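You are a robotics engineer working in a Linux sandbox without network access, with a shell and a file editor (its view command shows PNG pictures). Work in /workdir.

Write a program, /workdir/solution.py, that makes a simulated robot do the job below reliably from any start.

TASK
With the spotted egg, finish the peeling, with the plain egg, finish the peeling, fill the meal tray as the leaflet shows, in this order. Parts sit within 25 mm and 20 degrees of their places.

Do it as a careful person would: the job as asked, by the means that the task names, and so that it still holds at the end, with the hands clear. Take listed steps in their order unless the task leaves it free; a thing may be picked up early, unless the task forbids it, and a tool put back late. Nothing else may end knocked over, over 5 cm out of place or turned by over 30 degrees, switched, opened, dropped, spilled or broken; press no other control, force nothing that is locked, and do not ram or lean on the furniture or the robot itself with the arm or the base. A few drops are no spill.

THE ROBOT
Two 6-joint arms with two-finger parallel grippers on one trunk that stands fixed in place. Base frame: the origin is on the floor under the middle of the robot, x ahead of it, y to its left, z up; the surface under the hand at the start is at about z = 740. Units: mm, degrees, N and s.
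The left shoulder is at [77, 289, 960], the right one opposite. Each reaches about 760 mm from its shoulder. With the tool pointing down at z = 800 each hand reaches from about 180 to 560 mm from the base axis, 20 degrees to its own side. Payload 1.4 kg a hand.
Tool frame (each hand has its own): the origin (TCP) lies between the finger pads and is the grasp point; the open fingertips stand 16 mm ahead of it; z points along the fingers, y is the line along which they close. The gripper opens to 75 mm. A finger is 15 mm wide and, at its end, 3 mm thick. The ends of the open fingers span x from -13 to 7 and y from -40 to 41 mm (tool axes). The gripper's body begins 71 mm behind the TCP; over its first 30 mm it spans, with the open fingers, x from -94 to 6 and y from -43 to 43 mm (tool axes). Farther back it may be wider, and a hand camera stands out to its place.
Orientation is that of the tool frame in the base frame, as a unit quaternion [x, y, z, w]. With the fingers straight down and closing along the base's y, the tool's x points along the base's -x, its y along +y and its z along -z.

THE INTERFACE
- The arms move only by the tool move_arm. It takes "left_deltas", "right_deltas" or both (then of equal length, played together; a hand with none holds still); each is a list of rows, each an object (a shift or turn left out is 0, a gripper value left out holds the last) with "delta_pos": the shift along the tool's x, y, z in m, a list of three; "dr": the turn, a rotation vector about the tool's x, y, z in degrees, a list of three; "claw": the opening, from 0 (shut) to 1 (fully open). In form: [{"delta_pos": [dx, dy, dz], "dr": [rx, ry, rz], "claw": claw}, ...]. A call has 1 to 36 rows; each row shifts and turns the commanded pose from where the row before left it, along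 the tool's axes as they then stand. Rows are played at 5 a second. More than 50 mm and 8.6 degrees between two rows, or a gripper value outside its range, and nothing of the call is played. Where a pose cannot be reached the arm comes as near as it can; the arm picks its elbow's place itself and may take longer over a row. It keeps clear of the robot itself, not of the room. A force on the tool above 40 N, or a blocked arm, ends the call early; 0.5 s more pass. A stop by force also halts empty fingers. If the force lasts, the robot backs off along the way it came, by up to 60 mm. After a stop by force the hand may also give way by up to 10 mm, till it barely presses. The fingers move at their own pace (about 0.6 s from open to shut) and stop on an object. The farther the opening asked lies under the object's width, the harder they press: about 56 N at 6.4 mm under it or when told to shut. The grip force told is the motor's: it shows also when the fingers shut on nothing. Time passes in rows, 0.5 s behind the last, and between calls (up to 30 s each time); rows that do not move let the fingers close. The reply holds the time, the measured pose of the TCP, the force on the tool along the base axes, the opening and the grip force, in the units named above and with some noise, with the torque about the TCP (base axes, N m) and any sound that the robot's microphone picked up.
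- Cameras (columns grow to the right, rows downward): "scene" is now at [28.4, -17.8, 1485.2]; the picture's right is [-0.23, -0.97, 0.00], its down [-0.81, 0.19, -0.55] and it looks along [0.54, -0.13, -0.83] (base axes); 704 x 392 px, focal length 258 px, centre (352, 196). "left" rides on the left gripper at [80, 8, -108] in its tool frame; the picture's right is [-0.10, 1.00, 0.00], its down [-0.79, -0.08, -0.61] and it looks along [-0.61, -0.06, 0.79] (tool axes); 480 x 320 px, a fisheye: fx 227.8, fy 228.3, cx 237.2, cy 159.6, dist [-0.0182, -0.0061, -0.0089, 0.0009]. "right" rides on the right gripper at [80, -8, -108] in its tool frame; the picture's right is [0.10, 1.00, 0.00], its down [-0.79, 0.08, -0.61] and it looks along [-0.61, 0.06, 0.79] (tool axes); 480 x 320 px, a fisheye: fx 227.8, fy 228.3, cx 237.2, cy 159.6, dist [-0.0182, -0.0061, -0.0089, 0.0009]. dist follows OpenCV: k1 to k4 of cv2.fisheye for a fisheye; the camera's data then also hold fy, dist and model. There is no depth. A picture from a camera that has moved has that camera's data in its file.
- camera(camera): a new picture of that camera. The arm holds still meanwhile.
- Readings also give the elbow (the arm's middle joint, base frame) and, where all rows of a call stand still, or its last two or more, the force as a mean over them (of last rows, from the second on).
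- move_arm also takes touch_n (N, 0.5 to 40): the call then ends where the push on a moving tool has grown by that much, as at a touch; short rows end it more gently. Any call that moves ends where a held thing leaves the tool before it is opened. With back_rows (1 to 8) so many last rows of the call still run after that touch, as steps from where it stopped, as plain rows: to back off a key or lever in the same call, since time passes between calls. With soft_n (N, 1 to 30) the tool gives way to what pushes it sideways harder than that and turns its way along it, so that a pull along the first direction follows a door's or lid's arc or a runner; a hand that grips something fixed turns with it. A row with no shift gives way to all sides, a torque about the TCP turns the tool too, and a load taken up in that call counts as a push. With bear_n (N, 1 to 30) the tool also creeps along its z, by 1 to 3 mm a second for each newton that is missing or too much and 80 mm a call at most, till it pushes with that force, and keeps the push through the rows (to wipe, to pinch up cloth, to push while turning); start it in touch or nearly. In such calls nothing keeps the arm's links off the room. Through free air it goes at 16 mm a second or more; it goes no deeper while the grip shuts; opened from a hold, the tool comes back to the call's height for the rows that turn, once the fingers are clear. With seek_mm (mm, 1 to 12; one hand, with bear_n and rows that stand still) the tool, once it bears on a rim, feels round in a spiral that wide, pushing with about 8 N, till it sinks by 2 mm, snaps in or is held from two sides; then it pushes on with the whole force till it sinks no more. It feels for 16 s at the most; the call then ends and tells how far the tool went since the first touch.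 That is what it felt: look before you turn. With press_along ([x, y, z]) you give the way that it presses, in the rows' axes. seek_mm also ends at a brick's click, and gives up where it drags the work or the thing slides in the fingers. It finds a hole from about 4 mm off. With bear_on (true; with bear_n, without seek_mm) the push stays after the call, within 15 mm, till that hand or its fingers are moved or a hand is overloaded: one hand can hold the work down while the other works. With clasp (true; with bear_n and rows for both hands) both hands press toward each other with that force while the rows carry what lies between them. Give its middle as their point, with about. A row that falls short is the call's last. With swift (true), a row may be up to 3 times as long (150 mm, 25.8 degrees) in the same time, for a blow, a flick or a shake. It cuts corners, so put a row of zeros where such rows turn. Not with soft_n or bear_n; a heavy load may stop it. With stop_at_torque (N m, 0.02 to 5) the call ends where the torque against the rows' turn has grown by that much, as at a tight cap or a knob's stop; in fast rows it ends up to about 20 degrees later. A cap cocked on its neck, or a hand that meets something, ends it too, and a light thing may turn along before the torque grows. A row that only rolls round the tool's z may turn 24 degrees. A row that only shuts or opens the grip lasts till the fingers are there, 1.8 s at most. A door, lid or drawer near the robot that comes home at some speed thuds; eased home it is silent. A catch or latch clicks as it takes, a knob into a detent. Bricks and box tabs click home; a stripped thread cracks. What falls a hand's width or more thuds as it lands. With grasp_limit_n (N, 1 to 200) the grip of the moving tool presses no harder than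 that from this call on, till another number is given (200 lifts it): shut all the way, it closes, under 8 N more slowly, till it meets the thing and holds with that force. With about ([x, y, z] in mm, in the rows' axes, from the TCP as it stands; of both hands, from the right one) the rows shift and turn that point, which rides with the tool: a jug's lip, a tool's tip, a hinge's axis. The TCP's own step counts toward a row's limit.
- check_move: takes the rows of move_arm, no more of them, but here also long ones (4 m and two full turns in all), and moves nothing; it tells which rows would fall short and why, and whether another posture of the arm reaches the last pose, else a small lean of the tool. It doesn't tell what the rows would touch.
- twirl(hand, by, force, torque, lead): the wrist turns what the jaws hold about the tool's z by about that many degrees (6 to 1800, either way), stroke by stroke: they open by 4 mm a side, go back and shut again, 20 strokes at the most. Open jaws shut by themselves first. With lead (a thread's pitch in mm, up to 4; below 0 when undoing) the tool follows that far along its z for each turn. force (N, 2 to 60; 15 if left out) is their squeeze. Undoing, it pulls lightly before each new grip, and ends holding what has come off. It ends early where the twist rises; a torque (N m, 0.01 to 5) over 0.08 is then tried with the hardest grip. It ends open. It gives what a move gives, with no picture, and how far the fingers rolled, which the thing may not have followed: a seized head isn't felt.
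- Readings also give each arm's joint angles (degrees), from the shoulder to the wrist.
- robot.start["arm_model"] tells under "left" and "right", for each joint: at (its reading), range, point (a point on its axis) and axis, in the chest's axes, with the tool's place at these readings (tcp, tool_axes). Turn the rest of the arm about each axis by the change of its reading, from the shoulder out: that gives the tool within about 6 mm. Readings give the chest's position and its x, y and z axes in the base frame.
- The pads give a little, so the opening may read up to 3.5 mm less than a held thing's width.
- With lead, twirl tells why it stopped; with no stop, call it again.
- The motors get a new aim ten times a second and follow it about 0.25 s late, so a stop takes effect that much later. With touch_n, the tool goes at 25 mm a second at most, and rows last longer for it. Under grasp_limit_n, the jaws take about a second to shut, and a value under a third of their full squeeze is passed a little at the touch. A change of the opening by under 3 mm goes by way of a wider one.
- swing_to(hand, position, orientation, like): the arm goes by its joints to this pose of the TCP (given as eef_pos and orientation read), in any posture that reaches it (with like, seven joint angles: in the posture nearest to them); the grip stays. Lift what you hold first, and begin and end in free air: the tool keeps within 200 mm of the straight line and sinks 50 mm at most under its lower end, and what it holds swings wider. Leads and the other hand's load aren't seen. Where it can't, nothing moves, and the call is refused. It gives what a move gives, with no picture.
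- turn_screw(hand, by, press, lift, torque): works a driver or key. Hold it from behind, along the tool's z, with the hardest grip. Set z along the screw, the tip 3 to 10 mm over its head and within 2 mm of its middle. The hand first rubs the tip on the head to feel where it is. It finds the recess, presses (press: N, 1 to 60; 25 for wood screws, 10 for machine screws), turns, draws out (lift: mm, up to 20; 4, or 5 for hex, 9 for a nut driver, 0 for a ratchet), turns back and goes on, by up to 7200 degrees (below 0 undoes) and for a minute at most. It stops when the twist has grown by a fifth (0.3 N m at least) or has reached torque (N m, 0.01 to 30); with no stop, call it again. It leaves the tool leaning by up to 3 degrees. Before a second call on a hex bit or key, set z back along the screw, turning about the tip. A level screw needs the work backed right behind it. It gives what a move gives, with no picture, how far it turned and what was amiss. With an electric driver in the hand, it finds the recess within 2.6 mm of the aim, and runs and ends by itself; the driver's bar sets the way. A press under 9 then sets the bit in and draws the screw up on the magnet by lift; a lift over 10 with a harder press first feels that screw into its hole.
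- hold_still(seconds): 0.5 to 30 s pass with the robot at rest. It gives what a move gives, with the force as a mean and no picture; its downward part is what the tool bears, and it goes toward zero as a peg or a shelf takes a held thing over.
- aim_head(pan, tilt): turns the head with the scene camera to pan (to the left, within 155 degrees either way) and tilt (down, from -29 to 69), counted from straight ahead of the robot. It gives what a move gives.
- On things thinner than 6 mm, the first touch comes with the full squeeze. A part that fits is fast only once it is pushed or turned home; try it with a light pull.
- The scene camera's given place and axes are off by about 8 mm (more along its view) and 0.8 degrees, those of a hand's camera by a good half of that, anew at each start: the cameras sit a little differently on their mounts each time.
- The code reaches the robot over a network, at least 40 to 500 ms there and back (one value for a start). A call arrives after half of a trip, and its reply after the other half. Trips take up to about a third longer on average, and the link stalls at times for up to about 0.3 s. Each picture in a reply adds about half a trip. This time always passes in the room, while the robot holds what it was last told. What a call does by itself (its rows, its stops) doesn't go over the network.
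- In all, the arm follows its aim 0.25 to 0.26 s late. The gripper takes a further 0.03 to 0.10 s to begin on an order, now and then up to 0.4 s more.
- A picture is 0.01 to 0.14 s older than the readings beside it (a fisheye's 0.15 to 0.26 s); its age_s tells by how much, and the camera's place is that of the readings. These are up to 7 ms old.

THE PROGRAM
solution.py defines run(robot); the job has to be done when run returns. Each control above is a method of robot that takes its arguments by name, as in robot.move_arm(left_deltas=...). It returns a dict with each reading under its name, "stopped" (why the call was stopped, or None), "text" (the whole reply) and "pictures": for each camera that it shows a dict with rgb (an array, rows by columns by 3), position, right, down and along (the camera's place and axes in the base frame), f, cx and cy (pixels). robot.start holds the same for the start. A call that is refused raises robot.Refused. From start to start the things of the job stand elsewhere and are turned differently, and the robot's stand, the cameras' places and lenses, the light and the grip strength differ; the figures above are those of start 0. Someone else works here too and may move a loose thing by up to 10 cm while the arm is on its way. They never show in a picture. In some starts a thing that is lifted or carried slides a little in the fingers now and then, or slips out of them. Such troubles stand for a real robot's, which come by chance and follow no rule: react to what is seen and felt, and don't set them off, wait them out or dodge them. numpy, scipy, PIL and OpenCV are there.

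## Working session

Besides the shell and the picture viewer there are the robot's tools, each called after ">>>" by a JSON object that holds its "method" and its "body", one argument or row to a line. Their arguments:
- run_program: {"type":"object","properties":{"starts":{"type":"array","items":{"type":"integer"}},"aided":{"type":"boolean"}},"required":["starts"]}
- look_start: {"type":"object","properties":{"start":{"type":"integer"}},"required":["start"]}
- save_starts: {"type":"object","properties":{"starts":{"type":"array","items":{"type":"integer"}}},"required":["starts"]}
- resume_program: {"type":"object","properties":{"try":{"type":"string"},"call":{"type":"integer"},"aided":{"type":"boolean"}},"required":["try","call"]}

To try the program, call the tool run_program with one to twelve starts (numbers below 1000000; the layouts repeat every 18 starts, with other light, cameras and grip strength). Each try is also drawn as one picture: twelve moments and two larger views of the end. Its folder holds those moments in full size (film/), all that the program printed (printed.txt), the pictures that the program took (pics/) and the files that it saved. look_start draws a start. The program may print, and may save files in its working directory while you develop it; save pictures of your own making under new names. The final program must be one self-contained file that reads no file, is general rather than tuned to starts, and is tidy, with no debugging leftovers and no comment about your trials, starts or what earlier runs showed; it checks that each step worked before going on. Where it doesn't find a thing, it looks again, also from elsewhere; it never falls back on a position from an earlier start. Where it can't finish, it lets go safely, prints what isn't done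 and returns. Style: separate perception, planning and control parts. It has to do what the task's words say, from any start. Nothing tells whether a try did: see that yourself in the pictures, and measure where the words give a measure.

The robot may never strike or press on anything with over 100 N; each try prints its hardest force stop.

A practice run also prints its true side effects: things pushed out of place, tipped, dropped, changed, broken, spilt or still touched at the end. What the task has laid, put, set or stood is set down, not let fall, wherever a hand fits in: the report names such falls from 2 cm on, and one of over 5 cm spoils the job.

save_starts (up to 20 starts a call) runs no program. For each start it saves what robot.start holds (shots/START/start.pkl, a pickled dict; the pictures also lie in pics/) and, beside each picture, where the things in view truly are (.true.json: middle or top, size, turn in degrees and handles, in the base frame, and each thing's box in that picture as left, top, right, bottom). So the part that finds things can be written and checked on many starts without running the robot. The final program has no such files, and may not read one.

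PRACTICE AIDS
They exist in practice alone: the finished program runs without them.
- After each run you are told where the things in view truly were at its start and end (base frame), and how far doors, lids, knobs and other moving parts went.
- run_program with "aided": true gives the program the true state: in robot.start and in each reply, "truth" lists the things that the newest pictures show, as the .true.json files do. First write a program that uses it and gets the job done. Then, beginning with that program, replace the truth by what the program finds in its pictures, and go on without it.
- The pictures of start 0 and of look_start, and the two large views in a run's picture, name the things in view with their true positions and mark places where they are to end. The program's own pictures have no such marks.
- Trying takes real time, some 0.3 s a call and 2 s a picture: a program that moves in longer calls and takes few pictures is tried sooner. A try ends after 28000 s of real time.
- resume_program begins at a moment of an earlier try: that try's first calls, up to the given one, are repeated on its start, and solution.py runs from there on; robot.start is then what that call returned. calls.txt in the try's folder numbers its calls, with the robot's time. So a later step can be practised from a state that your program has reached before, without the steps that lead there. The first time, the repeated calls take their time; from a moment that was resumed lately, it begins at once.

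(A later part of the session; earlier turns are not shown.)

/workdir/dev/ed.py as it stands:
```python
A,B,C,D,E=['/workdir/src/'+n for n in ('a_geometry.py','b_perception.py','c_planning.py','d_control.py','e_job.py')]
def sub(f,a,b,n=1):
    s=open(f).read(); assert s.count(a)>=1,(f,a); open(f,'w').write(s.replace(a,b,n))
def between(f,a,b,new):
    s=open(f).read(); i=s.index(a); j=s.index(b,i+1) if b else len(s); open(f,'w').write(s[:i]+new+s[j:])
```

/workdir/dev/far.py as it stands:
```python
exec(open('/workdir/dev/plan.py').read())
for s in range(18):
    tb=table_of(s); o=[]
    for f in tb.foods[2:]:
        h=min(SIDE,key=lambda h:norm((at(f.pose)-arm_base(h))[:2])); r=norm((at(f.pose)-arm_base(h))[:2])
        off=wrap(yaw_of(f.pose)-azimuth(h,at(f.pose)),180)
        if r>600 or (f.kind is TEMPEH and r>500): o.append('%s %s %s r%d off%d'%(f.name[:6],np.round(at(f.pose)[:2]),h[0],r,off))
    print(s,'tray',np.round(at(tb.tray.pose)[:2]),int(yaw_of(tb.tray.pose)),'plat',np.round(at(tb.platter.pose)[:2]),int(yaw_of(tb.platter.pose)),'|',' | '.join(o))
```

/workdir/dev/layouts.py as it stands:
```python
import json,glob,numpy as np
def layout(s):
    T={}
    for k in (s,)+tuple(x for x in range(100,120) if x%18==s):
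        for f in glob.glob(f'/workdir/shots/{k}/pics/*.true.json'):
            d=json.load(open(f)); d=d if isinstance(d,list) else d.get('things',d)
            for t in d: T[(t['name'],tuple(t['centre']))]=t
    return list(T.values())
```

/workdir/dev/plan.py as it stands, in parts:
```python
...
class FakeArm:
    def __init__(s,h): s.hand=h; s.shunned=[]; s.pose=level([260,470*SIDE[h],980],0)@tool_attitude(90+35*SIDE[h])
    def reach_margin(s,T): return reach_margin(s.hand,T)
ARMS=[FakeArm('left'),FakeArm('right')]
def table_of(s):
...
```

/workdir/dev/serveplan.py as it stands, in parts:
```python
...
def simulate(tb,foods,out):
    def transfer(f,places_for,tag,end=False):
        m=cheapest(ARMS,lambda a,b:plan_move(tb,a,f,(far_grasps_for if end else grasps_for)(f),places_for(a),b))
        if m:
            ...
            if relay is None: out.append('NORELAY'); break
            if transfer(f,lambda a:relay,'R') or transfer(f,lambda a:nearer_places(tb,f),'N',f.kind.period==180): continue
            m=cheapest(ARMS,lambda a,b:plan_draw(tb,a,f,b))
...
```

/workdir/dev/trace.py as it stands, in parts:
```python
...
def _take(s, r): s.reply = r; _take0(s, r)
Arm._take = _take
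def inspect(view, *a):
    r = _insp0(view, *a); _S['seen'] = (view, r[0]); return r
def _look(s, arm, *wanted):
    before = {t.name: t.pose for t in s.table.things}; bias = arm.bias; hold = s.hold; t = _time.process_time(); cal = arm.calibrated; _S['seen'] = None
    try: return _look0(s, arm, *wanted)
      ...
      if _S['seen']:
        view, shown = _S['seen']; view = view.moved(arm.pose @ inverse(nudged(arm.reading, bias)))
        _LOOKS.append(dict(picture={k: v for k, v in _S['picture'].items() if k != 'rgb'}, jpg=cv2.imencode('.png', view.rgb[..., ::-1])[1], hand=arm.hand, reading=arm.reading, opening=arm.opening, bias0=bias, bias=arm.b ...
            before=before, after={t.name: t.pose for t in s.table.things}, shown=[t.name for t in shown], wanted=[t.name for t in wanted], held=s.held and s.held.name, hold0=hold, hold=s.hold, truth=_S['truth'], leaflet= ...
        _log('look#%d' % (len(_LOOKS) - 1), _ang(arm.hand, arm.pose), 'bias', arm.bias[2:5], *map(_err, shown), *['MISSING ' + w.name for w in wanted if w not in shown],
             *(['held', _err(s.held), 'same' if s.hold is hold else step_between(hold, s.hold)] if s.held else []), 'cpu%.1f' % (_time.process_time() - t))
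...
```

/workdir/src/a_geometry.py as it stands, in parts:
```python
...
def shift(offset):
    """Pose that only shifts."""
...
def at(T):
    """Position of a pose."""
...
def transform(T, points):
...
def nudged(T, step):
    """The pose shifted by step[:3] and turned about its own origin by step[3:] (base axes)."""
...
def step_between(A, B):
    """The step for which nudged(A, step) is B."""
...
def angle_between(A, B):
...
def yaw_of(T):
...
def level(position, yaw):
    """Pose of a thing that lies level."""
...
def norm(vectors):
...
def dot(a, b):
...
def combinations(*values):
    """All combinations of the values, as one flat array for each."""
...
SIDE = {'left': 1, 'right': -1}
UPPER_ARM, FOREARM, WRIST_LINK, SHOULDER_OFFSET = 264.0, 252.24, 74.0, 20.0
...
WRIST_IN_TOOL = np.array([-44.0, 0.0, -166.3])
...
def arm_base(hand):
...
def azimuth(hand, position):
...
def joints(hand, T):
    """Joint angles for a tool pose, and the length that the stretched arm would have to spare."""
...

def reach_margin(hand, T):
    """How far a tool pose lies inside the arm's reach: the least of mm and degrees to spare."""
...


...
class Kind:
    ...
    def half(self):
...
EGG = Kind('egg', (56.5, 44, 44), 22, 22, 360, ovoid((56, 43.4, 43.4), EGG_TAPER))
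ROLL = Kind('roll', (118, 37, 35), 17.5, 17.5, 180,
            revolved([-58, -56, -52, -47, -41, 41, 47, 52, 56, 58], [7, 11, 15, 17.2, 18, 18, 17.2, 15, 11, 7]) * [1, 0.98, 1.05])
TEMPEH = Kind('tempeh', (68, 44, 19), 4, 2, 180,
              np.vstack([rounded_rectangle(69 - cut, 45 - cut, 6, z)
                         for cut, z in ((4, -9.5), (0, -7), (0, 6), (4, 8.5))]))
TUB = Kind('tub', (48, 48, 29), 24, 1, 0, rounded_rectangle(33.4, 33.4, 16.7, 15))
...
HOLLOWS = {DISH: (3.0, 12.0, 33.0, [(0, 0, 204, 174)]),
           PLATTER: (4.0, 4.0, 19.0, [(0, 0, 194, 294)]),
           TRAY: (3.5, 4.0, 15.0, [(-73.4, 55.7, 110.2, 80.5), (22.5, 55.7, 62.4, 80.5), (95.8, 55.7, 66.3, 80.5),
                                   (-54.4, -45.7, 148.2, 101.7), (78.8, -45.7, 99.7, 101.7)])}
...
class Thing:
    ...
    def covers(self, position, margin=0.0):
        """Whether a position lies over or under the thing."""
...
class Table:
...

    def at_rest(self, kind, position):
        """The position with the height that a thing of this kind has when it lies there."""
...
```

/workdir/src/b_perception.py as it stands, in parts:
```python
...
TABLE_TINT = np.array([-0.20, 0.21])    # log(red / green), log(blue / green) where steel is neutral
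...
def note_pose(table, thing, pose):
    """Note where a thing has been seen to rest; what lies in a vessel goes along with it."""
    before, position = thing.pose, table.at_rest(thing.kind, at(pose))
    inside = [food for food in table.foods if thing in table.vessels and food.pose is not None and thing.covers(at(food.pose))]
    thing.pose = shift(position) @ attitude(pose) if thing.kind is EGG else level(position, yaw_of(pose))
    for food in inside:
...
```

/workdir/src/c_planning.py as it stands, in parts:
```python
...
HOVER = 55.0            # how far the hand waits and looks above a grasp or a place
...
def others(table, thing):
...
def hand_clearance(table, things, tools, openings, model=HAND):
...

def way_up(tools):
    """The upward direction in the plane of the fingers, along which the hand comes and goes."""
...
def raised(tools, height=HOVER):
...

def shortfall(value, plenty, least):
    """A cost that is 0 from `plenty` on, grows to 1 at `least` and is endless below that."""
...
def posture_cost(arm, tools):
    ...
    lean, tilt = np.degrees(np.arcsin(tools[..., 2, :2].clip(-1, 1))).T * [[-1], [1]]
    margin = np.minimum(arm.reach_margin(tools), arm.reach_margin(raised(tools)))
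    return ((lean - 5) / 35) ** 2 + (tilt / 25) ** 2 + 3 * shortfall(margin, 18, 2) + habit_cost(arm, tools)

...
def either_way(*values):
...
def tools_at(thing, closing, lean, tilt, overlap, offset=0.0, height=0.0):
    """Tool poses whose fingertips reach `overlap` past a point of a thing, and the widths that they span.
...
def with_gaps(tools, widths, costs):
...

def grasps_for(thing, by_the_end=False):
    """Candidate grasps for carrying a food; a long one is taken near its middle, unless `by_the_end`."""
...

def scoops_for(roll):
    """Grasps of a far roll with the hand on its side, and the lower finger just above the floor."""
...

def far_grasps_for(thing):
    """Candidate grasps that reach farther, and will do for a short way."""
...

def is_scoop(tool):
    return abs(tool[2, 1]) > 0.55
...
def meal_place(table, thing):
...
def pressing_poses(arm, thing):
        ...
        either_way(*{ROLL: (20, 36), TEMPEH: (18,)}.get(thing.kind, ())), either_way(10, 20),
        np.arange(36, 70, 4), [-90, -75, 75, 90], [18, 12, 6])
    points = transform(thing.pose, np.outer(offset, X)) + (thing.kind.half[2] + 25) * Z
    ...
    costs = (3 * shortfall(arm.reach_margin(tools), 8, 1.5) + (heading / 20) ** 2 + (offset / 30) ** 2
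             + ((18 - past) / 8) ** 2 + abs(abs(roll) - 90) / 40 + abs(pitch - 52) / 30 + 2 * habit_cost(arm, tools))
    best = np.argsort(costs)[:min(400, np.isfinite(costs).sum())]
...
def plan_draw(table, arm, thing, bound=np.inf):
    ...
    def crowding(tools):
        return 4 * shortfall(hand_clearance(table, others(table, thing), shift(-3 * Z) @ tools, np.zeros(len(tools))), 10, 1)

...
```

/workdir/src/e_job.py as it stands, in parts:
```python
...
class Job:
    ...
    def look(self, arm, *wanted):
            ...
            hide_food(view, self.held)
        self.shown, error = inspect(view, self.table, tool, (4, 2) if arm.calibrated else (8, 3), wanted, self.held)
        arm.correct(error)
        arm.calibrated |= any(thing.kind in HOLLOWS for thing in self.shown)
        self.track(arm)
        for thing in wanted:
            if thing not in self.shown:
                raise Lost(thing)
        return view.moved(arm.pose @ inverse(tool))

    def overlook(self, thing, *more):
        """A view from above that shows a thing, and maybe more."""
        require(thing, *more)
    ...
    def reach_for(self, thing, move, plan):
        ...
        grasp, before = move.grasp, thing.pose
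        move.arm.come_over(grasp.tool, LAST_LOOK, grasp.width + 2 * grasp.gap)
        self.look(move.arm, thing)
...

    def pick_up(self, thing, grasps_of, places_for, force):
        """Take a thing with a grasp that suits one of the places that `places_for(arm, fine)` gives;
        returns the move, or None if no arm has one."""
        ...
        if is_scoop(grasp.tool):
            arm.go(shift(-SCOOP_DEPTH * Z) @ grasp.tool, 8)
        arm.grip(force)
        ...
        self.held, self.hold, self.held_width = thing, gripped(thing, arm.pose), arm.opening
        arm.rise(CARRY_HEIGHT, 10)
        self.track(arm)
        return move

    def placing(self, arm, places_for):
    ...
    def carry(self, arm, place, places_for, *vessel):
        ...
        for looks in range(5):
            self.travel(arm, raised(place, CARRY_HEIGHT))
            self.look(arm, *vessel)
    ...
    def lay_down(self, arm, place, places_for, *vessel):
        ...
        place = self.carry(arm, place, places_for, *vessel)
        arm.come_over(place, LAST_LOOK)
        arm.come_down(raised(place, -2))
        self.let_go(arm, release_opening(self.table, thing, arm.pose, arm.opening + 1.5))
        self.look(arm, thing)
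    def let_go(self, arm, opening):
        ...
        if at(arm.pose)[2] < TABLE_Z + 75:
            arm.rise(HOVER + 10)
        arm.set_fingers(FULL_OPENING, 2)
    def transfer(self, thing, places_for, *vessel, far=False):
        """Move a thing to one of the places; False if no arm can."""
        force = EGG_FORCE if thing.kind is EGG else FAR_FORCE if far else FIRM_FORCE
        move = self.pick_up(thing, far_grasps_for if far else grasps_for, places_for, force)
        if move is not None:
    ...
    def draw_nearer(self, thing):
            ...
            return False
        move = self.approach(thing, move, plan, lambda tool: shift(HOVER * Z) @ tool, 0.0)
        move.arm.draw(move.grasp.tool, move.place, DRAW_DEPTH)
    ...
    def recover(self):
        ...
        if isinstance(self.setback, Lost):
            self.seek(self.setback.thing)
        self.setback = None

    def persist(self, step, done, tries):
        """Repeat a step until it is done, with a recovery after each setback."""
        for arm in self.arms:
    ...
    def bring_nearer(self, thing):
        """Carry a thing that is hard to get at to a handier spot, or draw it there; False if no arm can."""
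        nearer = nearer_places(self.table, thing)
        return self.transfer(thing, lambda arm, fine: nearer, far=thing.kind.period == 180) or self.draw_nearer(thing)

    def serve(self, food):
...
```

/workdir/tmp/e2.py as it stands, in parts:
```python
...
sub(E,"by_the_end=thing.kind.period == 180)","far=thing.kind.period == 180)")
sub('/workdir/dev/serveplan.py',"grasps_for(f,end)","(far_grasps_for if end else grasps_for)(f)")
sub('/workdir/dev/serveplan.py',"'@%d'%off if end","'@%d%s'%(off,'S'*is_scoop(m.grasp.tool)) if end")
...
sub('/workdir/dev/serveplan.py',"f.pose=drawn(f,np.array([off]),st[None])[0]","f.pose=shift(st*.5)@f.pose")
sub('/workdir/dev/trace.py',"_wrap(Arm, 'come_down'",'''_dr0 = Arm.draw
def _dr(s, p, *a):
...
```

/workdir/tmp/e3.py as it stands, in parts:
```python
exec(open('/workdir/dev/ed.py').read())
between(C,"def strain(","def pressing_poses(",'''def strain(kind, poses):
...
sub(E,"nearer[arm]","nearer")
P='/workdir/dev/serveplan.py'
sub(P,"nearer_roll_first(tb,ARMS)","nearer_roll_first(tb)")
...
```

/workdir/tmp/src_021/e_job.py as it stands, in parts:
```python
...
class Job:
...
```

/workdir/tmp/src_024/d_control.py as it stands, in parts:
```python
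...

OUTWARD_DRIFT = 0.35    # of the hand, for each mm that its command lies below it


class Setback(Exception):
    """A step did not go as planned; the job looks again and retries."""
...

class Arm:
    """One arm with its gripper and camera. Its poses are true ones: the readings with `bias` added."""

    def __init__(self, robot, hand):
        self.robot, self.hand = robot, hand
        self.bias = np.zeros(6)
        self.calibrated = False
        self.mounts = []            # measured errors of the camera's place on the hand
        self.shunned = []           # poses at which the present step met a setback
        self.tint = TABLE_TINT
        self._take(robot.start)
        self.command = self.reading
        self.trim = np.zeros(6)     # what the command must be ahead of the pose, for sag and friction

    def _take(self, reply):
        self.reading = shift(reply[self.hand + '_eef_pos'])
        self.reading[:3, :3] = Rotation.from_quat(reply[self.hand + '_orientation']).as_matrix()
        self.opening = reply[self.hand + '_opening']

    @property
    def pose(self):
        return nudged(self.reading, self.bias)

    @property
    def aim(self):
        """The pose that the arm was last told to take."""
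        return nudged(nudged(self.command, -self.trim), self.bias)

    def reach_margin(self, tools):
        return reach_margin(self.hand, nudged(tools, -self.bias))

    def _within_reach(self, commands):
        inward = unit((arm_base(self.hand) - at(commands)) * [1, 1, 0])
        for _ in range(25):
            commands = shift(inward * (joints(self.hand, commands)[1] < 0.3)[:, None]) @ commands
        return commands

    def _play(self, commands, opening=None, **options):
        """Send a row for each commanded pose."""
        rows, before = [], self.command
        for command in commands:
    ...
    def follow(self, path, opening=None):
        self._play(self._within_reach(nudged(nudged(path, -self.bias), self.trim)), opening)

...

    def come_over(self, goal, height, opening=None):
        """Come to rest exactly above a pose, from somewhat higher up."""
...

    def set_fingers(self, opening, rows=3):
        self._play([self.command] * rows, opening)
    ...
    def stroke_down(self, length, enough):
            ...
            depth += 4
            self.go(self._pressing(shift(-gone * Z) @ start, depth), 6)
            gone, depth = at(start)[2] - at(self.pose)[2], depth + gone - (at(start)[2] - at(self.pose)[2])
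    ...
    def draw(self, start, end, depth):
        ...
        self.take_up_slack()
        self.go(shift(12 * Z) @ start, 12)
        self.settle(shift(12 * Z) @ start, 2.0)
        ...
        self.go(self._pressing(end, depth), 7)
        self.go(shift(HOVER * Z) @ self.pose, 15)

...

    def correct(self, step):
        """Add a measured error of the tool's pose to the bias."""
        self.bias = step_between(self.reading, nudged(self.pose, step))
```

```bash
cd /workdir && cut -c1-200 runs/025_start2/trace.txt | head -70; python dev/far.py
```

```text
  3 t4 survey cpu4.3 dish(13,24,0;0) tray(5,10,0;-1) plat(3,8,0;-1) firs(10,6,-0;-2) seco(5,7,-0;-1) tub(13,3,0;0) spot(20,23,0;76)~-4 plai(19,18,0;17)~-4 temp(7,9,0;1) tang(6,8,0;0) leaflet [802.4  7
  3 t4 plan cpu0.0 None
  6 t15 look#0 l[507, 22, 867](r526 c0 l26 t-1) bias [ 0.1 -1.6 -0. ] tray(0,-1,0;-1) cpu0.5
  6 t15 plan cpu1.1 9.3 r[497, -434, 764](r456 c12 l41 t0) -> r[602, -1, 768](r618 c-33 l41 t0) gap9
 10 t27 look#1 r[498, -434, 827](r457 c12 l42 t0) bias [ 4.7 -0.4 -1.2] plat(3,-0,0;1) firs(3,-1,-0;1) cpu0.8
 14 t32 look#2 r[496, -442, 790](r458 c14 l41 t0) bias [ 4.4 -0.4 -1.2] firs(3,-2,-0;1) cpu0.6
 16 t36 down r[494, -444, 765](r457 c15 l40 t0) miss [-0.3 -0.2  1.1 -0.3  0.2  0. ]
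 18 t39 grip 15 r[495, -444, 764](r457 c15 l40 t0) opening 36.7 force 12.3
 22 t49 look#3 r[598, -3, 805](r615 c-33 l39 t0) bias [-0.7  0.1 -1.1] tray(-1,1,0;0) held firs(1,2,-3;1) same cpu0.3
 25 t53 down r[596, 4, 768](r616 c-33 l41 t0) miss [ 0.1  0.3  2.7  0.2 -0.2 -0.1]
 28 t58 let go 42.2
 30 t59 look#4 r[601, 6, 834](r621 c-33 l42 t0) bias [-0.8  0.2 -1.1] tray(-0,0,0;0) firs(-4,1,-1;1) cpu0.5
 30 t59 SERVED first roll [ -11.4    3.8 -179.6]
 30 t59 plan cpu0.5 None
 30 t59 plan cpu2.6 6.7 l[660, -246, 769](r811 c-65 l35 t-9) -> l[605, 47, 768](r600 c21 l35 t-2) gap9
 30 t59 relay cpu3.5 600
 30 t59 plan cpu0.5 12.8 r[651, -265, 771](r592 c-111 l-19 t10) -> r[334, -74, 767](r355 c-107 l-18 t10) gap9
 33 t71 look#5 r[643, -261, 829](r584 c-111 l-17 t9) bias [-0.3 -0.6 -0.3] plat(1,-1,0;1) seco(0,0,-0;0) cpu0.4
 38 t78 look#6 r[640, -252, 795](r582 c-111 l-13 t9) bias [-0.1 -0.7 -0.7] plat(2,1,0;1) seco(1,2,-0;0) cpu0.3
 40 t82 down r[647, -250, 777](r589 c-111 l-13 t10) miss [ 0.5  0.2  5.8 -0.1 -0.5 -0. ]
 45 t88 grip 15 r[645, -250, 766](r587 c-111 l-12 t9) opening 36.5 force 11.5
 49 t96 look#7 r[320, -67, 809](r349 c-109 l-12 t8) bias [-1.9 -0.9 -1. ] tray(-3,6,0;1) held seco(0,4,-4;1) [-0.3  0.5  1.4  0.2  0.5  0.8] cpu0.3
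 53 t102 down r[331, -61, 762](r360 c-108 l-12 t2) miss [ 0.5  0.5  0.7  0.1 -0.2  0.3]
 56 t106 let go 52.0
 58 t107 look#8 r[328, -62, 828](r358 c-108 l-12 t2) bias [ 0.9 -1.1 -1. ] tray(-2,4,0;1) seco(-0,1,-0;1) cpu0.6
 58 t107 plan cpu3.0 8.9 l[323, -44, 766](r433 c-14 l29 t0) -> l[591, 51, 769](r586 c21 l29 t0) gap9
 62 t122 look#9 l[324, -43, 824](r433 c-14 l28 t0) bias [ 3.7 -1.6 -0. ] seco(3,-3,-0;-0) temp(4,-10,0;-2) cpu1.0
 67 t129 look#10 l[324, -48, 793](r436 c-15 l28 t0) bias [ 4.  -1.4  0.4] tray(-0,1,0;-0) seco(3,-4,-0;0) cpu1.0
 70 t134 down l[328, -51, 768](r441 c-15 l29 t0) miss [ 1.3 -1.6  2.8 -0.7 -0.3  0.1]
 73 t138 grip 15 l[327, -49, 764](r439 c-15 l28 t0) opening 37.2 force 14.3
 77 t148 look#11 l[588, 52, 807](r583 c21 l28 t0) bias [-0.  -1.7 -0.2] tray(2,-0,0;-0) firs(5,-0,-1;2) held seco(6,-0,-5;0) same cpu0.3
 80 t152 down l[595, 47, 764](r591 c25 l28 t-8) miss [-1.   1.4 -1.3 -0.4  0.2 -0. ]
 83 t158 let go 42.7
 85 t159 look#12 l[597, 55, 825](r590 c24 l29 t-9) bias [ 0.5 -1.7 -0.2] tray(1,-0,0;0) seco(2,-1,-1;0) firs(4,-2,-1;-2) cpu0.9
 85 t159 SERVED second roll [-4.5  0.5  4. ]
 85 t159 plan cpu0.3 None
 85 t159 plan cpu1.1 1.7 r[759, -305, 768](r698 c30 l17 t0) -> r[525, -72, 771](r518 c-30 l17 t0) gap9
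 85 t159 relay cpu2.1 120
 85 t159 plan cpu0.1 None
 85 t159 plan cpu0.1 None
 85 t159 plan cpu0.1 10.2 r[767, -303, 781](r707 c-89 l0 t52) -> r[754, -281, 781](r694 c-91 l0 t52) gap0
 89 t175 look#13 r[765, -304, 840](r705 c-89 l0 t51) bias [ 0.5 -1.1 -1. ] tub(1,1,0;0) cpu0.1
 96 t187 drew [-4.3 25.6  0. ] [-1.9 -1.5 -2.1] [-3.2 21.9 -2.1]
 98 t188 look#14 r[752, -282, 833](r692 c-91 l0 t54) bias [ 0.2 -1.1 -1. ] tub(2,2,0;0) cpu0.1
 98 t188 DRAWN tub True [ 748.  -291.2  754.5] 0.03693728686822958
 98 t188 plan cpu0.3 None
 98 t188 plan cpu1.2 1.7 r[748, -295, 768](r688 c89 l16 t0) -> r[525, -72, 771](r518 c-30 l17 t0) gap9
 98 t188 relay cpu2.1 120
 98 t188 plan cpu0.1 None
 98 t188 plan cpu0.1 None
 98 t188 plan cpu0.2 11.4 r[753, -291, 781](r693 c-89 l0 t52) -> r[751, -276, 781](r691 c-91 l0 t52) gap0
101 t193 look#15 r[755, -288, 844](r694 c-90 l0 t52) bias [ 0.5 -1.1 -1. ] tub(1,-1,0;0) cpu0.1
108 t204 drew [-2.7 14.7  0. ] [-1.2 -0.5 -2.4] [-1.1  8.3 -2. ]
110 t205 look#16 r[750, -286, 831](r690 c-91 l0 t55) bias [ 0.3 -1.1 -1. ] tub(2,-1,0;0) cpu0.1
110 t205 DRAWN tub True [ 747.2 -288.7  754.5] 0.036958176471643504
110 t205 plan cpu0.3 None
110 t205 plan cpu1.1 1.7 r[746, -285, 768](r686 c-76 l17 t0) -> r[525, -72, 771](r518 c-30 l17 t0) gap9
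110 t205 relay cpu2.0 120
110 t205 plan cpu0.1 None
110 t205 plan cpu0.1 None
110 t205 plan cpu0.2 11.7 r[752, -289, 780](r692 c-89 l0 t56) -> r[749, -274, 780](r689 c-91 l0 t56) gap0
113 t210 look#17 r[750, -287, 832](r690 c-90 l0 t55) bias [ 0.2 -1.1 -1. ] tub(2,-1,0;0) cpu0.1
119 t220 drew [-2.8 14.7  0. ] [-0.  -1.2 -3.1] [ 0.4  8.6 -2.3]
121 t221 look#18 r[749, -281, 822](r689 c-91 l0 t58) bias [ 0.5 -1.1 -1. ] tub(2,0,0;0) cpu0.1
121 t221 DRAWN tub True [ 745.6 -281.7  754.5] 0.037061893031427214
121 t221 plan cpu0.3 None
121 t221 plan cpu1.3 1.7 r[746, -285, 768](r685 c88 l17 t0) -> r[525, -72, 771](r518 c-30 l17 t0) gap9
121 t221 relay cpu2.3 120
121 t221 plan cpu0.1 None
121 t221 plan cpu0.1 None
0 tray [ 449. -105.] 2 plat [ 575. -420.] -92 | first  [ 680. -426.] r r632 off-81
1 tray [435. -86.] -4 plat [ 565. -325.] -89 | second [ 672. -114.] r r639 off12 | tempeh [ 586. -329.] r r526 off87
2 tray [553. -19.] 176 plat [ 565. -275.] -89 | tub [ 749. -306.] r r689 off28
3 tray [446.  -9.] -171 plat [ 569. -289.] -92 | first  [ 674. -292.] r r614 off87
4 tray [570. -22.] 7 plat [ 565. -275.] -89 | first  [ 670. -275.] r r610 off87
5 tray [398.   7.] -82 plat [ 565. -275.] -89 | first  [ 670. -275.] r r610 off87
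6 tray [546.  57.] 15 plat [ 575. -227.] -91 | first  [ 697. -243.] r r639 off80
7 tray [410. -65.] 175 plat [ 565. -325.] -89 | first  [676. -34.] r r670 off-89 | tub [ 649. -165.] r r604 off-32
8 tray [547.   1.] -19 plat [ 565. -275.] -89 | first  [ 797. -292.] r r737 off-65
9 tray [406.  12.] 179 plat [ 578. -235.] -85 | second [ 678. -281.] r r618 off36 | tub [674. -45.] r r664 off46
10 tray [427. -65.] -100 plat [ 511. -356.] -92 | tempeh [640. -85.] r r618 off-82
11 tray [540. -20.] 4 plat [ 577. -277.] -89 | first  [ 682. -276.] r r622 off88
12 tray [574.  12.] 175 plat [ 579. -264.] -89 | 
13 tray [515.  12.] -89 plat [ 551. -274.] -96 | first  [ 800. -307.] r r740 off-41 | tempeh [ 568. -223.] r r513 off66 | tub [702.  35.] l r694 off-36
14 tray [483. -99.] -84 plat [ 565. -375.] -89 | second [ 807. -375.] r r750 off25
15 tray [528.   5.] -87 plat [ 573. -278.] -89 | first  [ 688. -301.] r r628 off-81
16 tray [432. -98.] -155 plat [ 565. -375.] -89 | first  [ 670. -375.] r r614 off-82 | tempeh [ 625. -506.] r r601 off19 | tub [ 684. -177.] r r636 off81
17 tray [538. -50.] -94 plat [ 565. -325.] -89 | second [708. -41.] r r697 off60 | tempeh [ 567. -274.] r r507 off6
```

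```bash
cd /workdir && cat > tmp/tub.py <<'E'
exec(open('/workdir/dev/plan.py').read())
for s in (2,13,9,16):
    tb=table_of(s); tub=tb.foods[5]
    for f in tb.foods[:5]: f.pose=meal_place(tb,f)
    print(s,'tub',at(tub.pose),'tang',at(tb.foods[6].pose),'leaflet',at(tb.leaflet),yaw_of(tb.leaflet))
    arm=min(ARMS,key=lambda a:norm((at(tub.pose)-arm_base(a.hand))[:2])); az=azimuth(arm.hand,at(tub.pose))
    for c in (-30,-15,0,15,30):
      for lean in (35,38,41,44,47,50):
        tools,w=tools_at(tub,np.array([az+90+c]),np.array([lean]),np.zeros(1),np.array([6.]),np.zeros(1),np.array([10.5]))
        m=min(arm.reach_margin(tools)[0],arm.reach_margin(raised(tools))[0])
        if m>-6: print('  c',c,'lean',lean,'margin %.1f'%m,{t.name:round(float(hand_clearance(tb,[t],tools,w+9)[0]),1) for t in others(tb,tub) if hand_clearance(tb,[t],tools,w+9)[0]<hand_clearance(tb,[],tools,w+9)[0]},'room %.1f'%hand_clearance(tb,[],tools,w+9)[0])
E
python tmp/tub.py
```

```text
2 tub [ 749. -306.  754.] tang [ 457. -255.  767.] leaflet [807.1  77.3 740. ] 1.9090909090909096
  c -30 lean 47 margin -2.7 {} room 15.1
  c -30 lean 50 margin 8.6 {'platter': 6.8} room 10.8
  c -15 lean 50 margin 4.4 {'platter': 3.6} room 10.8
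13 tub [702.  35. 754.] tang [ 446. -243.  767.] leaflet [757.6 -42.7 740. ] 3.9545454545454555
9 tub [674. -45. 754.] tang [ 468. -225.  767.] leaflet [775.3  32.7 740. ] 4.090909090909092
  c -30 lean 50 margin -5.3 {'platter': 6.8} room 10.8
16 tub [ 684. -177.  754.] tang [ 457. -355.  767.] leaflet [ 780.  -177.3  740. ] 2.0454545454545463
```

>>> {"method": "look_start", "body": {
  "start": 2
}}

```text
t: 0.0
left_eef_pos: [350.3, 182.0, 961.3]
left_orientation: [0.002, 1.0, 0.002, 0.0]
left_ft_force: [-0.7, 0.5, -0.4]
left_torque: [-0.03, 0.03, 0.04]
left_opening: 75.0
left_grasp_force: 0.0
left_joint angles: [19.5, 18.2, 0.0, 87.7, 74.2, 90.2, 19.4]
left_elbow: [159.3, 265.6, 1212.0]
right_eef_pos: [262.9, -464.8, 980.3]
right_orientation: [0.002, 1.0, -0.008, 0.001]
right_ft_force: [0.4, -0.4, 0.6]
right_torque: [0.03, -0.02, -0.04]
right_opening: 74.9
right_grasp_force: 0.0
right_joint angles: [-33.3, 5.0, 0.0, 99.3, 75.2, 90.7, -33.1]
right_elbow: [96.1, -321.6, 1222.9]
chest position: [-0.0, -0.0, 959.9]
chest axes: [[1.0, -0.0004, 0.0], [0.0004, 1.0, 0.0], [0.0, 0.0, 1.0]]
head pan, tilt: [-17.8, 47.2]
pictures: runs/026_start2/pics/000_scene.png, runs/026_start2/pics/000_right.png, runs/026_start2/pics/000_left.png
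```

```bash
cd /workdir && cat > tmp/tub.py <<'E'
exec(open('/workdir/dev/plan.py').read())
for s in (2,13,9,16):
    tb=table_of(s); tub=tb.foods[5]; tub.pose=level(at(tub.pose),0)
    for f in tb.foods[:5]: f.pose=meal_place(tb,f)
    print(s,'tub',at(tub.pose),'tray',at(tb.tray.pose),'leaflet',at(tb.leaflet),yaw_of(tb.leaflet))
    for arm in ARMS:
      az=azimuth(arm.hand,at(tub.pose))
      for tilt in (0,10,20,28):
        c,lean,t,ov=combinations(np.arange(-90,91,7.5),np.arange(0,60,1.5),[-tilt,tilt],[6.])
        tools,w=tools_at(tub,az+90+c,lean,t,ov,0*c,0*c+10.5)
        m=np.minimum(arm.reach_margin(tools),arm.reach_margin(raised(tools)))
        cl=hand_clearance(tb,others(tb,tub),tools,w+9)
        m[cl<2]=-99; k=m.argmax()
        if m[k]>-30: print('  ',arm.hand,'r%d'%norm((at(tub.pose)-arm_base(arm.hand))[:2]),'tilt',t[k],'c',c[k],'lean',lean[k],'margin %.1f'%m[k],'clear %.1f'%cl[k])
E
python tmp/tub.py
```

```text
2 tub [ 749. -306.  754.] tray [553. -19. 753.] leaflet [807.1  77.3 740. ] 1.9090909090909096
   right r689 tilt 0 c 0.0 lean 51.0 margin 12.3 clear 4.1
   right r689 tilt 10 c -15.0 lean 51.0 margin 17.8 clear 3.9
   right r689 tilt 20 c -22.5 lean 51.0 margin 27.0 clear 2.2
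13 tub [702.  35. 754.] tray [515.  12. 753.] leaflet [757.6 -42.7 740. ] 3.9545454545454555
   left r694 tilt 10 c -30.0 lean 43.5 margin -17.2 clear 2.5
   left r694 tilt 20 c -52.5 lean 52.5 margin -0.7 clear 3.4
   right r724 tilt -20 c 45.0 lean 48.0 margin -26.6 clear 2.5
9 tub [674. -45. 754.] tray [406.  12. 753.] leaflet [775.3  32.7 740. ] 4.090909090909092
   left r704 tilt 0 c -22.5 lean 51.0 margin -15.6 clear 2.1
   left r704 tilt 10 c -30.0 lean 52.5 margin -1.5 clear 3.8
   left r704 tilt 20 c -30.0 lean 52.5 margin 13.9 clear 3.4
   right r664 tilt 0 c 7.5 lean 48.0 margin 23.9 clear 5.0
   right r664 tilt -10 c 30.0 lean 51.0 margin 33.9 clear 3.9
   right r664 tilt -20 c 30.0 lean 51.0 margin 49.9 clear 2.9
   right r664 tilt 28 c -90.0 lean 12.0 margin -9.5 clear 2.1
16 tub [ 684. -177.  754.] tray [432. -98. 753.] leaflet [ 780.  -177.3  740. ] 2.0454545454545463
   right r636 tilt 0 c 0.0 lean 52.5 margin 56.8 clear 3.9
   right r636 tilt -10 c 15.0 lean 52.5 margin 57.0 clear 3.8
   right r636 tilt -20 c 15.0 lean 52.5 margin 57.3 clear 3.4
   right r636 tilt 28 c -90.0 lean 12.0 margin 19.3 clear 2.1
```

View /workdir/runs/026_start2/pics/000_scene.png

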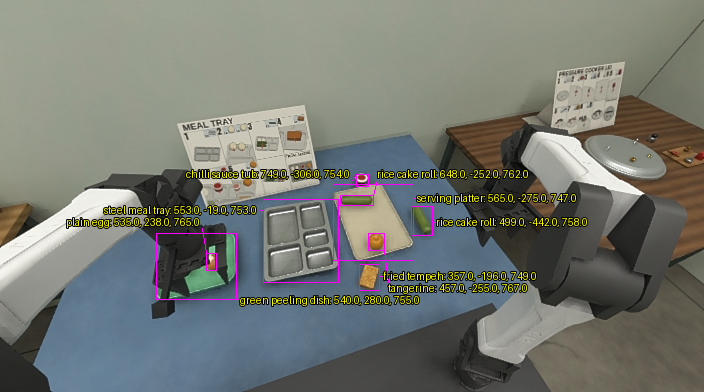

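```bash
cd /workdir && cp -r src tmp/src_025 && cat > tmp/e1.py <<'E'
exec(open('/workdir/dev/ed.py').read())
sub(A,'''def reach_margin(hand, T):''','''def joint_slopes(hand, T):
    """How a tool's height and its tilt about x and y (rows) change with each joint after the first (columns)."""
    swing, shoulder, elbow, pitch = np.radians(np.moveaxis(joints(hand, T)[0][..., :4, None], -2, 0))
    out = np.cos(swing) * X + np.sin(swing) * Y
    side, bend = np.cross(Z, out), shoulder + elbow + pitch
    wrist = transform(T, WRIST_IN_TOOL[None])[..., 0, :]
    pivot = arm_base(hand) + SHOULDER_OFFSET * out
    points = [pivot, pivot + UPPER_ARM * np.sin(shoulder) * out, wrist - WRIST_LINK * np.sin(bend) * out, wrist, wrist]
    axes = [side, side, side, np.cos(bend) * out - np.sin(bend) * Z, T[..., :3, 2]]
    return np.stack([np.concatenate([np.radians(np.cross(axis, at(T) - point)[..., 2:]), axis[..., :2]], -1)
                     for axis, point in zip(axes, points)], -1)


def reach_margin(hand, T):''')
sub(A,'''    def at_rest(self, kind, position):''','''    def contents(self, thing):
        """The foods that lie in a thing."""
        return [food for food in self.foods if thing in self.vessels and food.pose is not None and thing.covers(at(food.pose))]

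    def at_rest(self, kind, position):''')
sub(B,'''    before, position = thing.pose, table.at_rest(thing.kind, at(pose))
    inside = [food for food in table.foods if thing in table.vessels and food.pose is not None and thing.covers(at(food.pose))]
''','''    before, inside, position = thing.pose, table.contents(thing), table.at_rest(thing.kind, at(pose))
''')
between(C,'def way_up(tools):','def shortfall','''def lifted(tools, height=HOVER):
    return shift(height * Z) @ tools


def raised(tools, height=HOVER):
    """The poses higher up in the plane of the fingers, in which the open hand comes and goes."""
    closing = tools[..., :3, 1]
    up = Z - closing * closing[..., 2:]
    return shift(height * up / up[..., 2:].clip(0.3)) @ tools


''')
sub(C,'''    margin = np.minimum(arm.reach_margin(tools), arm.reach_margin(raised(tools)))
''','''    margin = arm.reach_margin(tools, lifted, raised)
''')
between(C,'def grasps_for(thing','def scoops_for','''def grasps_for(thing, far=False):
    """Candidate grasps for carrying a food. Those for a `far` one reach farther, and will do for a short way."""
    kind = thing.kind
    closings = np.arange(0, 360, 15) if kind.period in (0, 360) else [90, 270]
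    leans = np.r_[np.arange(-31, 48, 6), 50, 53] if not far else np.r_[np.arange(-31, 42, 6), np.arange(44, 54, 1.5)]
    tilts = either_way(*{TEMPEH: (), TUB: (10, 20) if far else ()}.get(kind, (10, 20, 28)))
    heights = kind.half[2] - np.array([6.5, 4]) if kind in (TEMPEH, TUB) else [0]
    offsets = either_way(*{ROLL: (12, 24, 34, 42), TEMPEH: (10, 20)}.get(kind, ()))
    offsets = [offset for offset in offsets if far or abs(offset) < 0.21 * kind.size[0]]
    closing, lean, tilt, overlap, offset, height = combinations(closings, leans, tilts, [10, 6], offsets, heights)
    tools, widths = tools_at(thing, closing, lean, tilt, overlap, offset, height)
    lengthwise = abs(dot(tools[:, :3, 1], thing.pose[:3, 0])) * (kind.period > 0)
    grasps = with_gaps(tools, widths, 40 * lengthwise ** 2 * (1 - lengthwise ** 2) + (offset / 22) ** 2
                       + ((10 - overlap) / 6) ** 2 + (height - heights[0]) / 3)
    return grasps + scoops_for(thing) if far and kind is ROLL else grasps


''')
between(C,'def far_grasps_for','def is_scoop','')
sub(C,"np.arange(36, 70, 4), [-90, -75, 75, 90], [18, 12, 6])","np.arange(36, 70, 4), [-90, -75, 75, 90], [30, 24, 18, 12, 6])")
sub(C,"((18 - past) / 8) ** 2","((30 - past) / 11) ** 2")
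sub(C,"shift(-3 * Z) @ tools","lifted(tools, -3)")

between(D,'class Arm:','    def _within_reach','''class Arm:
    """One arm with its gripper and camera. Its poses are true ones: the readings with their errors added."""

    def __init__(self, robot, hand):
        self.robot, self.hand = robot, hand
        self.gaugings = []              # errors in height and tilt measured on vessels, each with its joint slopes
        self.joint_errors = np.zeros(5)
        self.unexplained = np.zeros(3)  # what those leave of the error that was measured last
        self.mounts = []                # measured errors of the camera's place on the hand
        self.shunned = []               # poses at which the present step met a setback
        self.tint = TABLE_TINT
        self._take(robot.start)
        self.command = self.reading
        self.trim = np.zeros(6)         # what the command must be ahead of the pose, for sag and friction

    def _take(self, reply):
        self.reading = shift(reply[self.hand + '_eef_pos'])
        self.reading[:3, :3] = Rotation.from_quat(reply[self.hand + '_orientation']).as_matrix()
        self.opening = reply[self.hand + '_opening']

    def bias(self, tools):
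        """The step from tool poses as they are read to the true ones."""
        return (joint_slopes(self.hand, tools) @ self.joint_errors + self.unexplained) @ np.eye(6)[2:5]

    def correct(self, step, gauged):
        """Take note of a measured error of the tool's pose; one `gauged` on a vessel also tells of the joints."""
        slopes, error = joint_slopes(self.hand, self.reading), step_between(self.reading, nudged(self.pose, step))[2:5]
        if gauged:
            self.gaugings.append(np.c_[slopes, X, error] / GAUGE_DOUBT[:, None])
            rows = np.vstack([*self.gaugings, np.c_[np.diag(1 / JOINT_DOUBT), np.zeros(6)]])
            self.joint_errors = np.linalg.lstsq(rows[:, :-1], rows[:, -1], rcond=None)[0][:5]
        self.unexplained = error - slopes @ self.joint_errors

    @property
    def pose(self):
        return nudged(self.reading, self.bias(self.reading))

    @property
    def aim(self):
        """The pose that the arm was last told to take."""
        untrimmed = nudged(self.command, -self.trim)
        return nudged(untrimmed, self.bias(untrimmed))

    def as_read(self, tools):
        return nudged(tools, -self.bias(nudged(tools, -self.bias(tools))))

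    def reach_margin(self, tools, *changes):
        """The least margin of tool poses, and of those that the changes make of them."""
        tools = nudged(tools, -self.bias(tools))
        return np.min([reach_margin(self.hand, poses) for poses in (tools, *(change(tools) for change in changes))], 0)

''')
sub(D,'''OUTWARD_DRIFT = 0.35    # of the hand, for each mm that its command lies below it
''','''OUTWARD_DRIFT = 0.35                                    # of the hand, for each mm that its command lies below it
GAUGE_DOUBT = np.array([2.5, 0.8, 0.8])                 # of a measured height and tilt
JOINT_DOUBT = np.array([0.5, 1.0, 1.5, 0.7, 2.0, 4.0])  # of the readings of the joints after the first, and of the arm's height
''')
sub(D,"nudged(nudged(path, -self.bias), self.trim)","nudged(self.as_read(path), self.trim)")
between(D,'    def come_over(','    def set_fingers','''    def come_over(self, goal, height, above, opening=None):
        """Come to rest exactly at above(goal, height), from somewhat higher up."""
        self.take_up_slack()
        now = at(self.pose)[2] - at(goal)[2]
        if norm(at(above(goal, now)) - at(self.pose)) > 3 or angle_between(self.pose, goal) > 3:
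            self.go(above(goal, max(now, height)), 15, opening)
        self.go(above(goal, height), 15, opening)
        self.settle(above(goal, height), 2.0, (1, 1, 0))

    def come_down(self, goal):
        """Bring the open hand down on a pose from just above it."""
        self.take_up_slack()
        start = raised(goal, at(self.pose)[2] - at(goal)[2])
        if norm(at(start) - at(self.pose)) > 1.5:
            self.go(start, 8)
            self.settle(start, 1.5, (1, 1, 0))
        self.go(goal, 9)

''')
s=open(D).read(); open(D,'w').write(s[:s.index('\n    def correct(self, step):')])
sub(D,"self._pressing(shift(-gone * Z) @ start, depth)","self._pressing(lifted(start, -gone), depth)")
sub(D,"shift(12 * Z) @ start","lifted(start, 12)",2)
sub(D,"shift(HOVER * Z) @ self.pose","lifted(self.pose)")

sub(E,"(4, 2) if arm.calibrated else (8, 3)","(4, 2) if arm.gaugings else (8, 3)")
sub(E,'''        arm.correct(error)
        arm.calibrated |= any(thing.kind in HOLLOWS for thing in self.shown)
''','''        arm.correct(error, any(thing.kind in HOLLOWS for thing in self.shown))
''')
sub(E,"come_over(grasp.tool, LAST_LOOK, grasp","come_over(grasp.tool, LAST_LOOK, raised, grasp")
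sub(E,'''    def pick_up(self, thing, grasps_of, places_for, force):
        """Take a thing with a grasp that suits''','''    def pick_up(self, thing, grasps_of, places_for, force):
        """Take a thing with a grasp that suits''')
sub(E,"shift(-SCOOP_DEPTH * Z) @ grasp.tool","lifted(grasp.tool, -SCOOP_DEPTH)")
sub(E,'''        arm.rise(CARRY_HEIGHT, 10)
        self.track(arm)
        return move
''','''        self.lift(arm)
        return move

    def lift(self, arm):
        arm.go(lifted(arm.pose, CARRY_HEIGHT), 10)
        self.track(arm)
''')
sub(E,"raised(place, CARRY_HEIGHT)","lifted(place, CARRY_HEIGHT)",2)
sub(E,'''        arm.come_over(place, LAST_LOOK)
        arm.come_down(raised(place, -2))
''','''        arm.come_over(place, LAST_LOOK, lifted)
        arm.take_up_slack()
        arm.go(lifted(place, -2), 9)
''')
sub(E,"arm.come_over(place, LAST_LOOK)\n            arm.scour","arm.come_over(place, LAST_LOOK, lifted)\n            arm.scour")
sub(E,"arm.rise(HOVER + 10)","arm.go(raised(arm.pose, HOVER + 5), 15)")
sub(E,"far_grasps_for if far else grasps_for","lambda thing: grasps_for(thing, far)")
sub(E,"lambda tool: shift(HOVER * Z) @ tool","lifted")
sub(E,'''            arm.rise(CARRY_HEIGHT, 10)
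            self.track(arm)
''','''            self.lift(arm)
''')
sub(E,'''            self.seek(self.setback.thing)
''','''            self.seek(self.setback.thing)
            for food in self.table.contents(self.setback.thing):
                if food not in self.shown:
                    self.seek(food)
''')
sub(E,'''        nearer = nearer_places(self.table, thing)
        return self.transfer(thing, lambda arm, fine: nearer, far=thing.kind.period == 180) or self.draw_nearer(thing)
''','''        if thing not in self.shown:
            self.overlook(thing)
            return True
        nearer = nearer_places(self.table, thing)
        return self.transfer(thing, lambda arm, fine: nearer, far=True) or self.draw_nearer(thing)
''')
sub(E,"force = EGG_FORCE if thing.kind is EGG else FAR_FORCE if far else FIRM_FORCE","force = EGG_FORCE if thing.kind is EGG else FAR_FORCE if far and thing.kind.period else FIRM_FORCE")
sub('/workdir/dev/plan.py',"def reach_margin(s,T): return reach_margin(s.hand,T)","def reach_margin(s,T,*c): return np.min([reach_margin(s.hand,P) for P in (T,*(f(T) for f in c))],0)")
sub('/workdir/dev/serveplan.py',"(far_grasps_for if end else grasps_for)(f)","grasps_for(f,end)")
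sub('/workdir/dev/serveplan.py',"'N',f.kind.period==180)","'N',True)")
T='/workdir/dev/trace.py'
sub(T,"bias = arm.bias; hold = s.hold; t = _time.process_time(); cal = arm.calibrated;","hold = s.hold; t = _time.process_time(); cal = bool(arm.gaugings);")
sub(T,"view, shown = _S['seen']; view","view, shown = _S['seen']; bias = _S['bias']; view")
sub(T,"bias=arm.bias,","bias=arm.bias(arm.reading),")
sub(T,"'bias', arm.bias[2:5],","'bias', arm.bias(arm.reading)[2:5], 'by', (arm.bias(arm.reading) - bias)[2:5],")
sub(T,"Arm._take = _take\n","Arm._take = _take\n_cor0 = Arm.correct\ndef _cor(s, *a): _S['bias'] = s.bias(s.reading); _cor0(s, *a)\nArm.correct = _cor\n")
E
python tmp/e1.py && grep -n "way_up\|\.rise(\|calibrated\|far_grasps" src/*.py; cat > tmp/t1.py <<'E'
exec(open('/workdir/tmp/bias.py').read().split("if __name__")[0])
R=np.array([r['reading'] for r in D['025_start17'] if r['hand']=='right'])
J=joint_slopes('right',R); print(J.shape, max(abs(abs(J[k])-abs(jac('right',R[k])[2:5,1:])).max() for k in range(len(R))), joint_slopes('right',R[3]), jac('right',R[3])[2:5,1:])
T=np.tile(R,(2000,1,1)); t=time.time(); joint_slopes('right',T); print(len(T),time.time()-t); t=time.time(); reach_margin('right',T); print(time.time()-t)
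class Rb: 
    start={h+k:v for h in SIDE for k,v in (('_eef_pos',[300,0,900]),('_orientation',[0,1,0,0]),('_opening',75))}
E0=[];E1=[]
for run,rows in D.items():
    for h in SIDE:
        arm=Arm(Rb,h); last=None
        for r in (r for r in rows if r['hand']==h):
            arm.reading=r['reading']; y=r['step']*[0,0,1,1,1,0]; b=arm.bias(arm.reading)
            if last is not None and r['vessel'] and norm(at(last[1])-at(r['reading']))/300+angle_between(last[1],r['reading'])/60>.5: E0.append((y-last[0])[2:5]); E1.append((y-b)[2:5])
            arm.correct(step_between(arm.pose,nudged(arm.reading,y)),r['vessel']); last=(y,r['reading'])
np.set_printoptions(precision=2); print(len(E0),np.sqrt(np.mean(np.square(E0),0)),np.sqrt(np.mean(np.square(E1),0)),np.abs(E0).max(0),np.abs(E1).max(0))
E
python tmp/t1.py
```

```text
(16, 3, 5) 9.992007221626409e-16 [[-8.8 -4.8 -0.5  0.7 -0.2]
 [-0.6 -0.6 -0.6 -0.8  0.2]
 [ 0.8  0.8  0.8 -0.6  0.1]] [[-8.8 -4.8 -0.5  0.7 -0.2]
 [-0.6 -0.6 -0.6 -0.8  0.2]
 [ 0.8  0.8  0.8 -0.6  0.1]]
32000 0.09052491188049316
0.04258894920349121
425 [3.06 1.14 1.  ] [2.68 0.85 0.72] [11.46  4.35  3.71] [10.46  3.35  3.11]
```

```bash
cd /workdir && cat > tmp/t2.py <<'E'
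exec(open('/workdir/tmp/bias.py').read().split("if __name__")[0])
np.set_printoptions(precision=2)
def test(GD,JD,keep,food=None):
  E1=[]
  for run,rows in D.items():
    for h in SIDE:
        G=[]; x=np.zeros(6); rest=np.zeros(3); last=None
        for r in (r for r in rows if r['hand']==h):
            H=np.c_[joint_slopes(h,r['reading']),X]; y=r['step'][2:5]
            if last is not None:
                mv=norm(at(last)-at(r['reading']))/300+angle_between(last,r['reading'])/60
                if r['vessel'] and mv>.5: E1.append(y-H@x-rest*keep(mv))
            if r['vessel'] or food:
                G.append((np.c_[H,y]/GD[:,None]) if r['vessel'] else np.c_[H,y][:1]/food); rows_=np.vstack([*G,np.c_[np.diag(1/JD),np.zeros(6)]]); x=np.linalg.lstsq(rows_[:,:-1],rows_[:,-1],rcond=None)[0]
            rest=y-H@x; last=r['reading']
  return np.sqrt(np.mean(np.square(E1),0)),np.abs(E1).max(0),np.percentile(np.abs(E1),95,axis=0)
for GD in ([2.5,.8,.8],[2,1,1],[1.5,.5,.5]):
  for name,keep in (('1',lambda m:1),('.5',lambda m:.5),('0',lambda m:0),('exp',lambda m:np.exp(-m/2))):
    for food in (None,4): print(GD,name,food,*test(np.array(GD),np.array([.5,1,1.5,.7,2,4]),keep,food))
E
python tmp/t2.py
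```

```text
[2.5, 0.8, 0.8] 1 None [2.68 0.85 0.72] [10.46  3.35  3.11] [5.67 1.84 1.68]
[2.5, 0.8, 0.8] 1 4 [2.53 0.86 0.73] [10.46  3.35  3.11] [5.4  1.81 1.68]
[2.5, 0.8, 0.8] .5 None [2.19 0.71 0.63] [9.76 3.43 3.29] [4.4  1.34 1.37]
[2.5, 0.8, 0.8] .5 4 [2.18 0.72 0.64] [9.76 3.43 3.29] [4.4  1.35 1.4 ]
[2.5, 0.8, 0.8] 0 None [2.15 0.74 0.64] [9.06 3.76 3.97] [4.52 1.28 1.29]
[2.5, 0.8, 0.8] 0 4 [2.17 0.74 0.64] [9.06 3.76 3.97] [4.49 1.3  1.23]
[2.5, 0.8, 0.8] exp None [2.16 0.71 0.63] [9.58 3.61 3.32] [4.5  1.36 1.33]
[2.5, 0.8, 0.8] exp 4 [2.17 0.71 0.63] [9.58 3.61 3.32] [4.45 1.32 1.38]
[2, 1, 1] 1 None [2.62 0.85 0.72] [10.01  3.39  3.16] [5.46 1.83 1.67]
[2, 1, 1] 1 4 [2.48 0.86 0.73] [10.01  3.39  3.16] [5.4  1.8  1.67]
[2, 1, 1] .5 None [2.16 0.72 0.64] [9.41 3.21 3.39] [4.39 1.37 1.34]
[2, 1, 1] .5 4 [2.14 0.73 0.65] [9.41 3.21 3.39] [4.38 1.43 1.37]
[2, 1, 1] 0 None [2.13 0.76 0.65] [8.8  3.58 4.17] [4.66 1.3  1.23]
[2, 1, 1] 0 4 [2.14 0.77 0.66] [8.8  3.58 4.17] [4.42 1.38 1.25]
[2, 1, 1] exp None [2.13 0.71 0.63] [9.26 3.41 3.41] [4.43 1.38 1.28]
[2, 1, 1] exp 4 [2.13 0.72 0.64] [9.26 3.41 3.41] [4.43 1.38 1.38]
[1.5, 0.5, 0.5] 1 None [2.69 0.86 0.72] [11.47  3.51  2.97] [5.65 1.84 1.7 ]
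[1.5, 0.5, 0.5] 1 4 [2.54 0.87 0.72] [10.32  3.51  2.97] [5.45 1.79 1.7 ]
[1.5, 0.5, 0.5] .5 None [2.2  0.72 0.64] [9.68 3.62 3.27] [4.44 1.35 1.33]
[1.5, 0.5, 0.5] .5 4 [2.18 0.72 0.64] [9.68 3.62 3.27] [4.39 1.35 1.4 ]
[1.5, 0.5, 0.5] 0 None [2.16 0.73 0.64] [9.04 3.85 3.95] [4.62 1.27 1.32]
[1.5, 0.5, 0.5] 0 4 [2.16 0.74 0.64] [9.04 3.85 3.95] [4.49 1.27 1.26]
[1.5, 0.5, 0.5] exp None [2.17 0.71 0.63] [9.52 3.74 3.29] [4.47 1.36 1.36]
[1.5, 0.5, 0.5] exp 4 [2.16 0.71 0.64] [9.52 3.74 3.29] [4.47 1.32 1.37]
```

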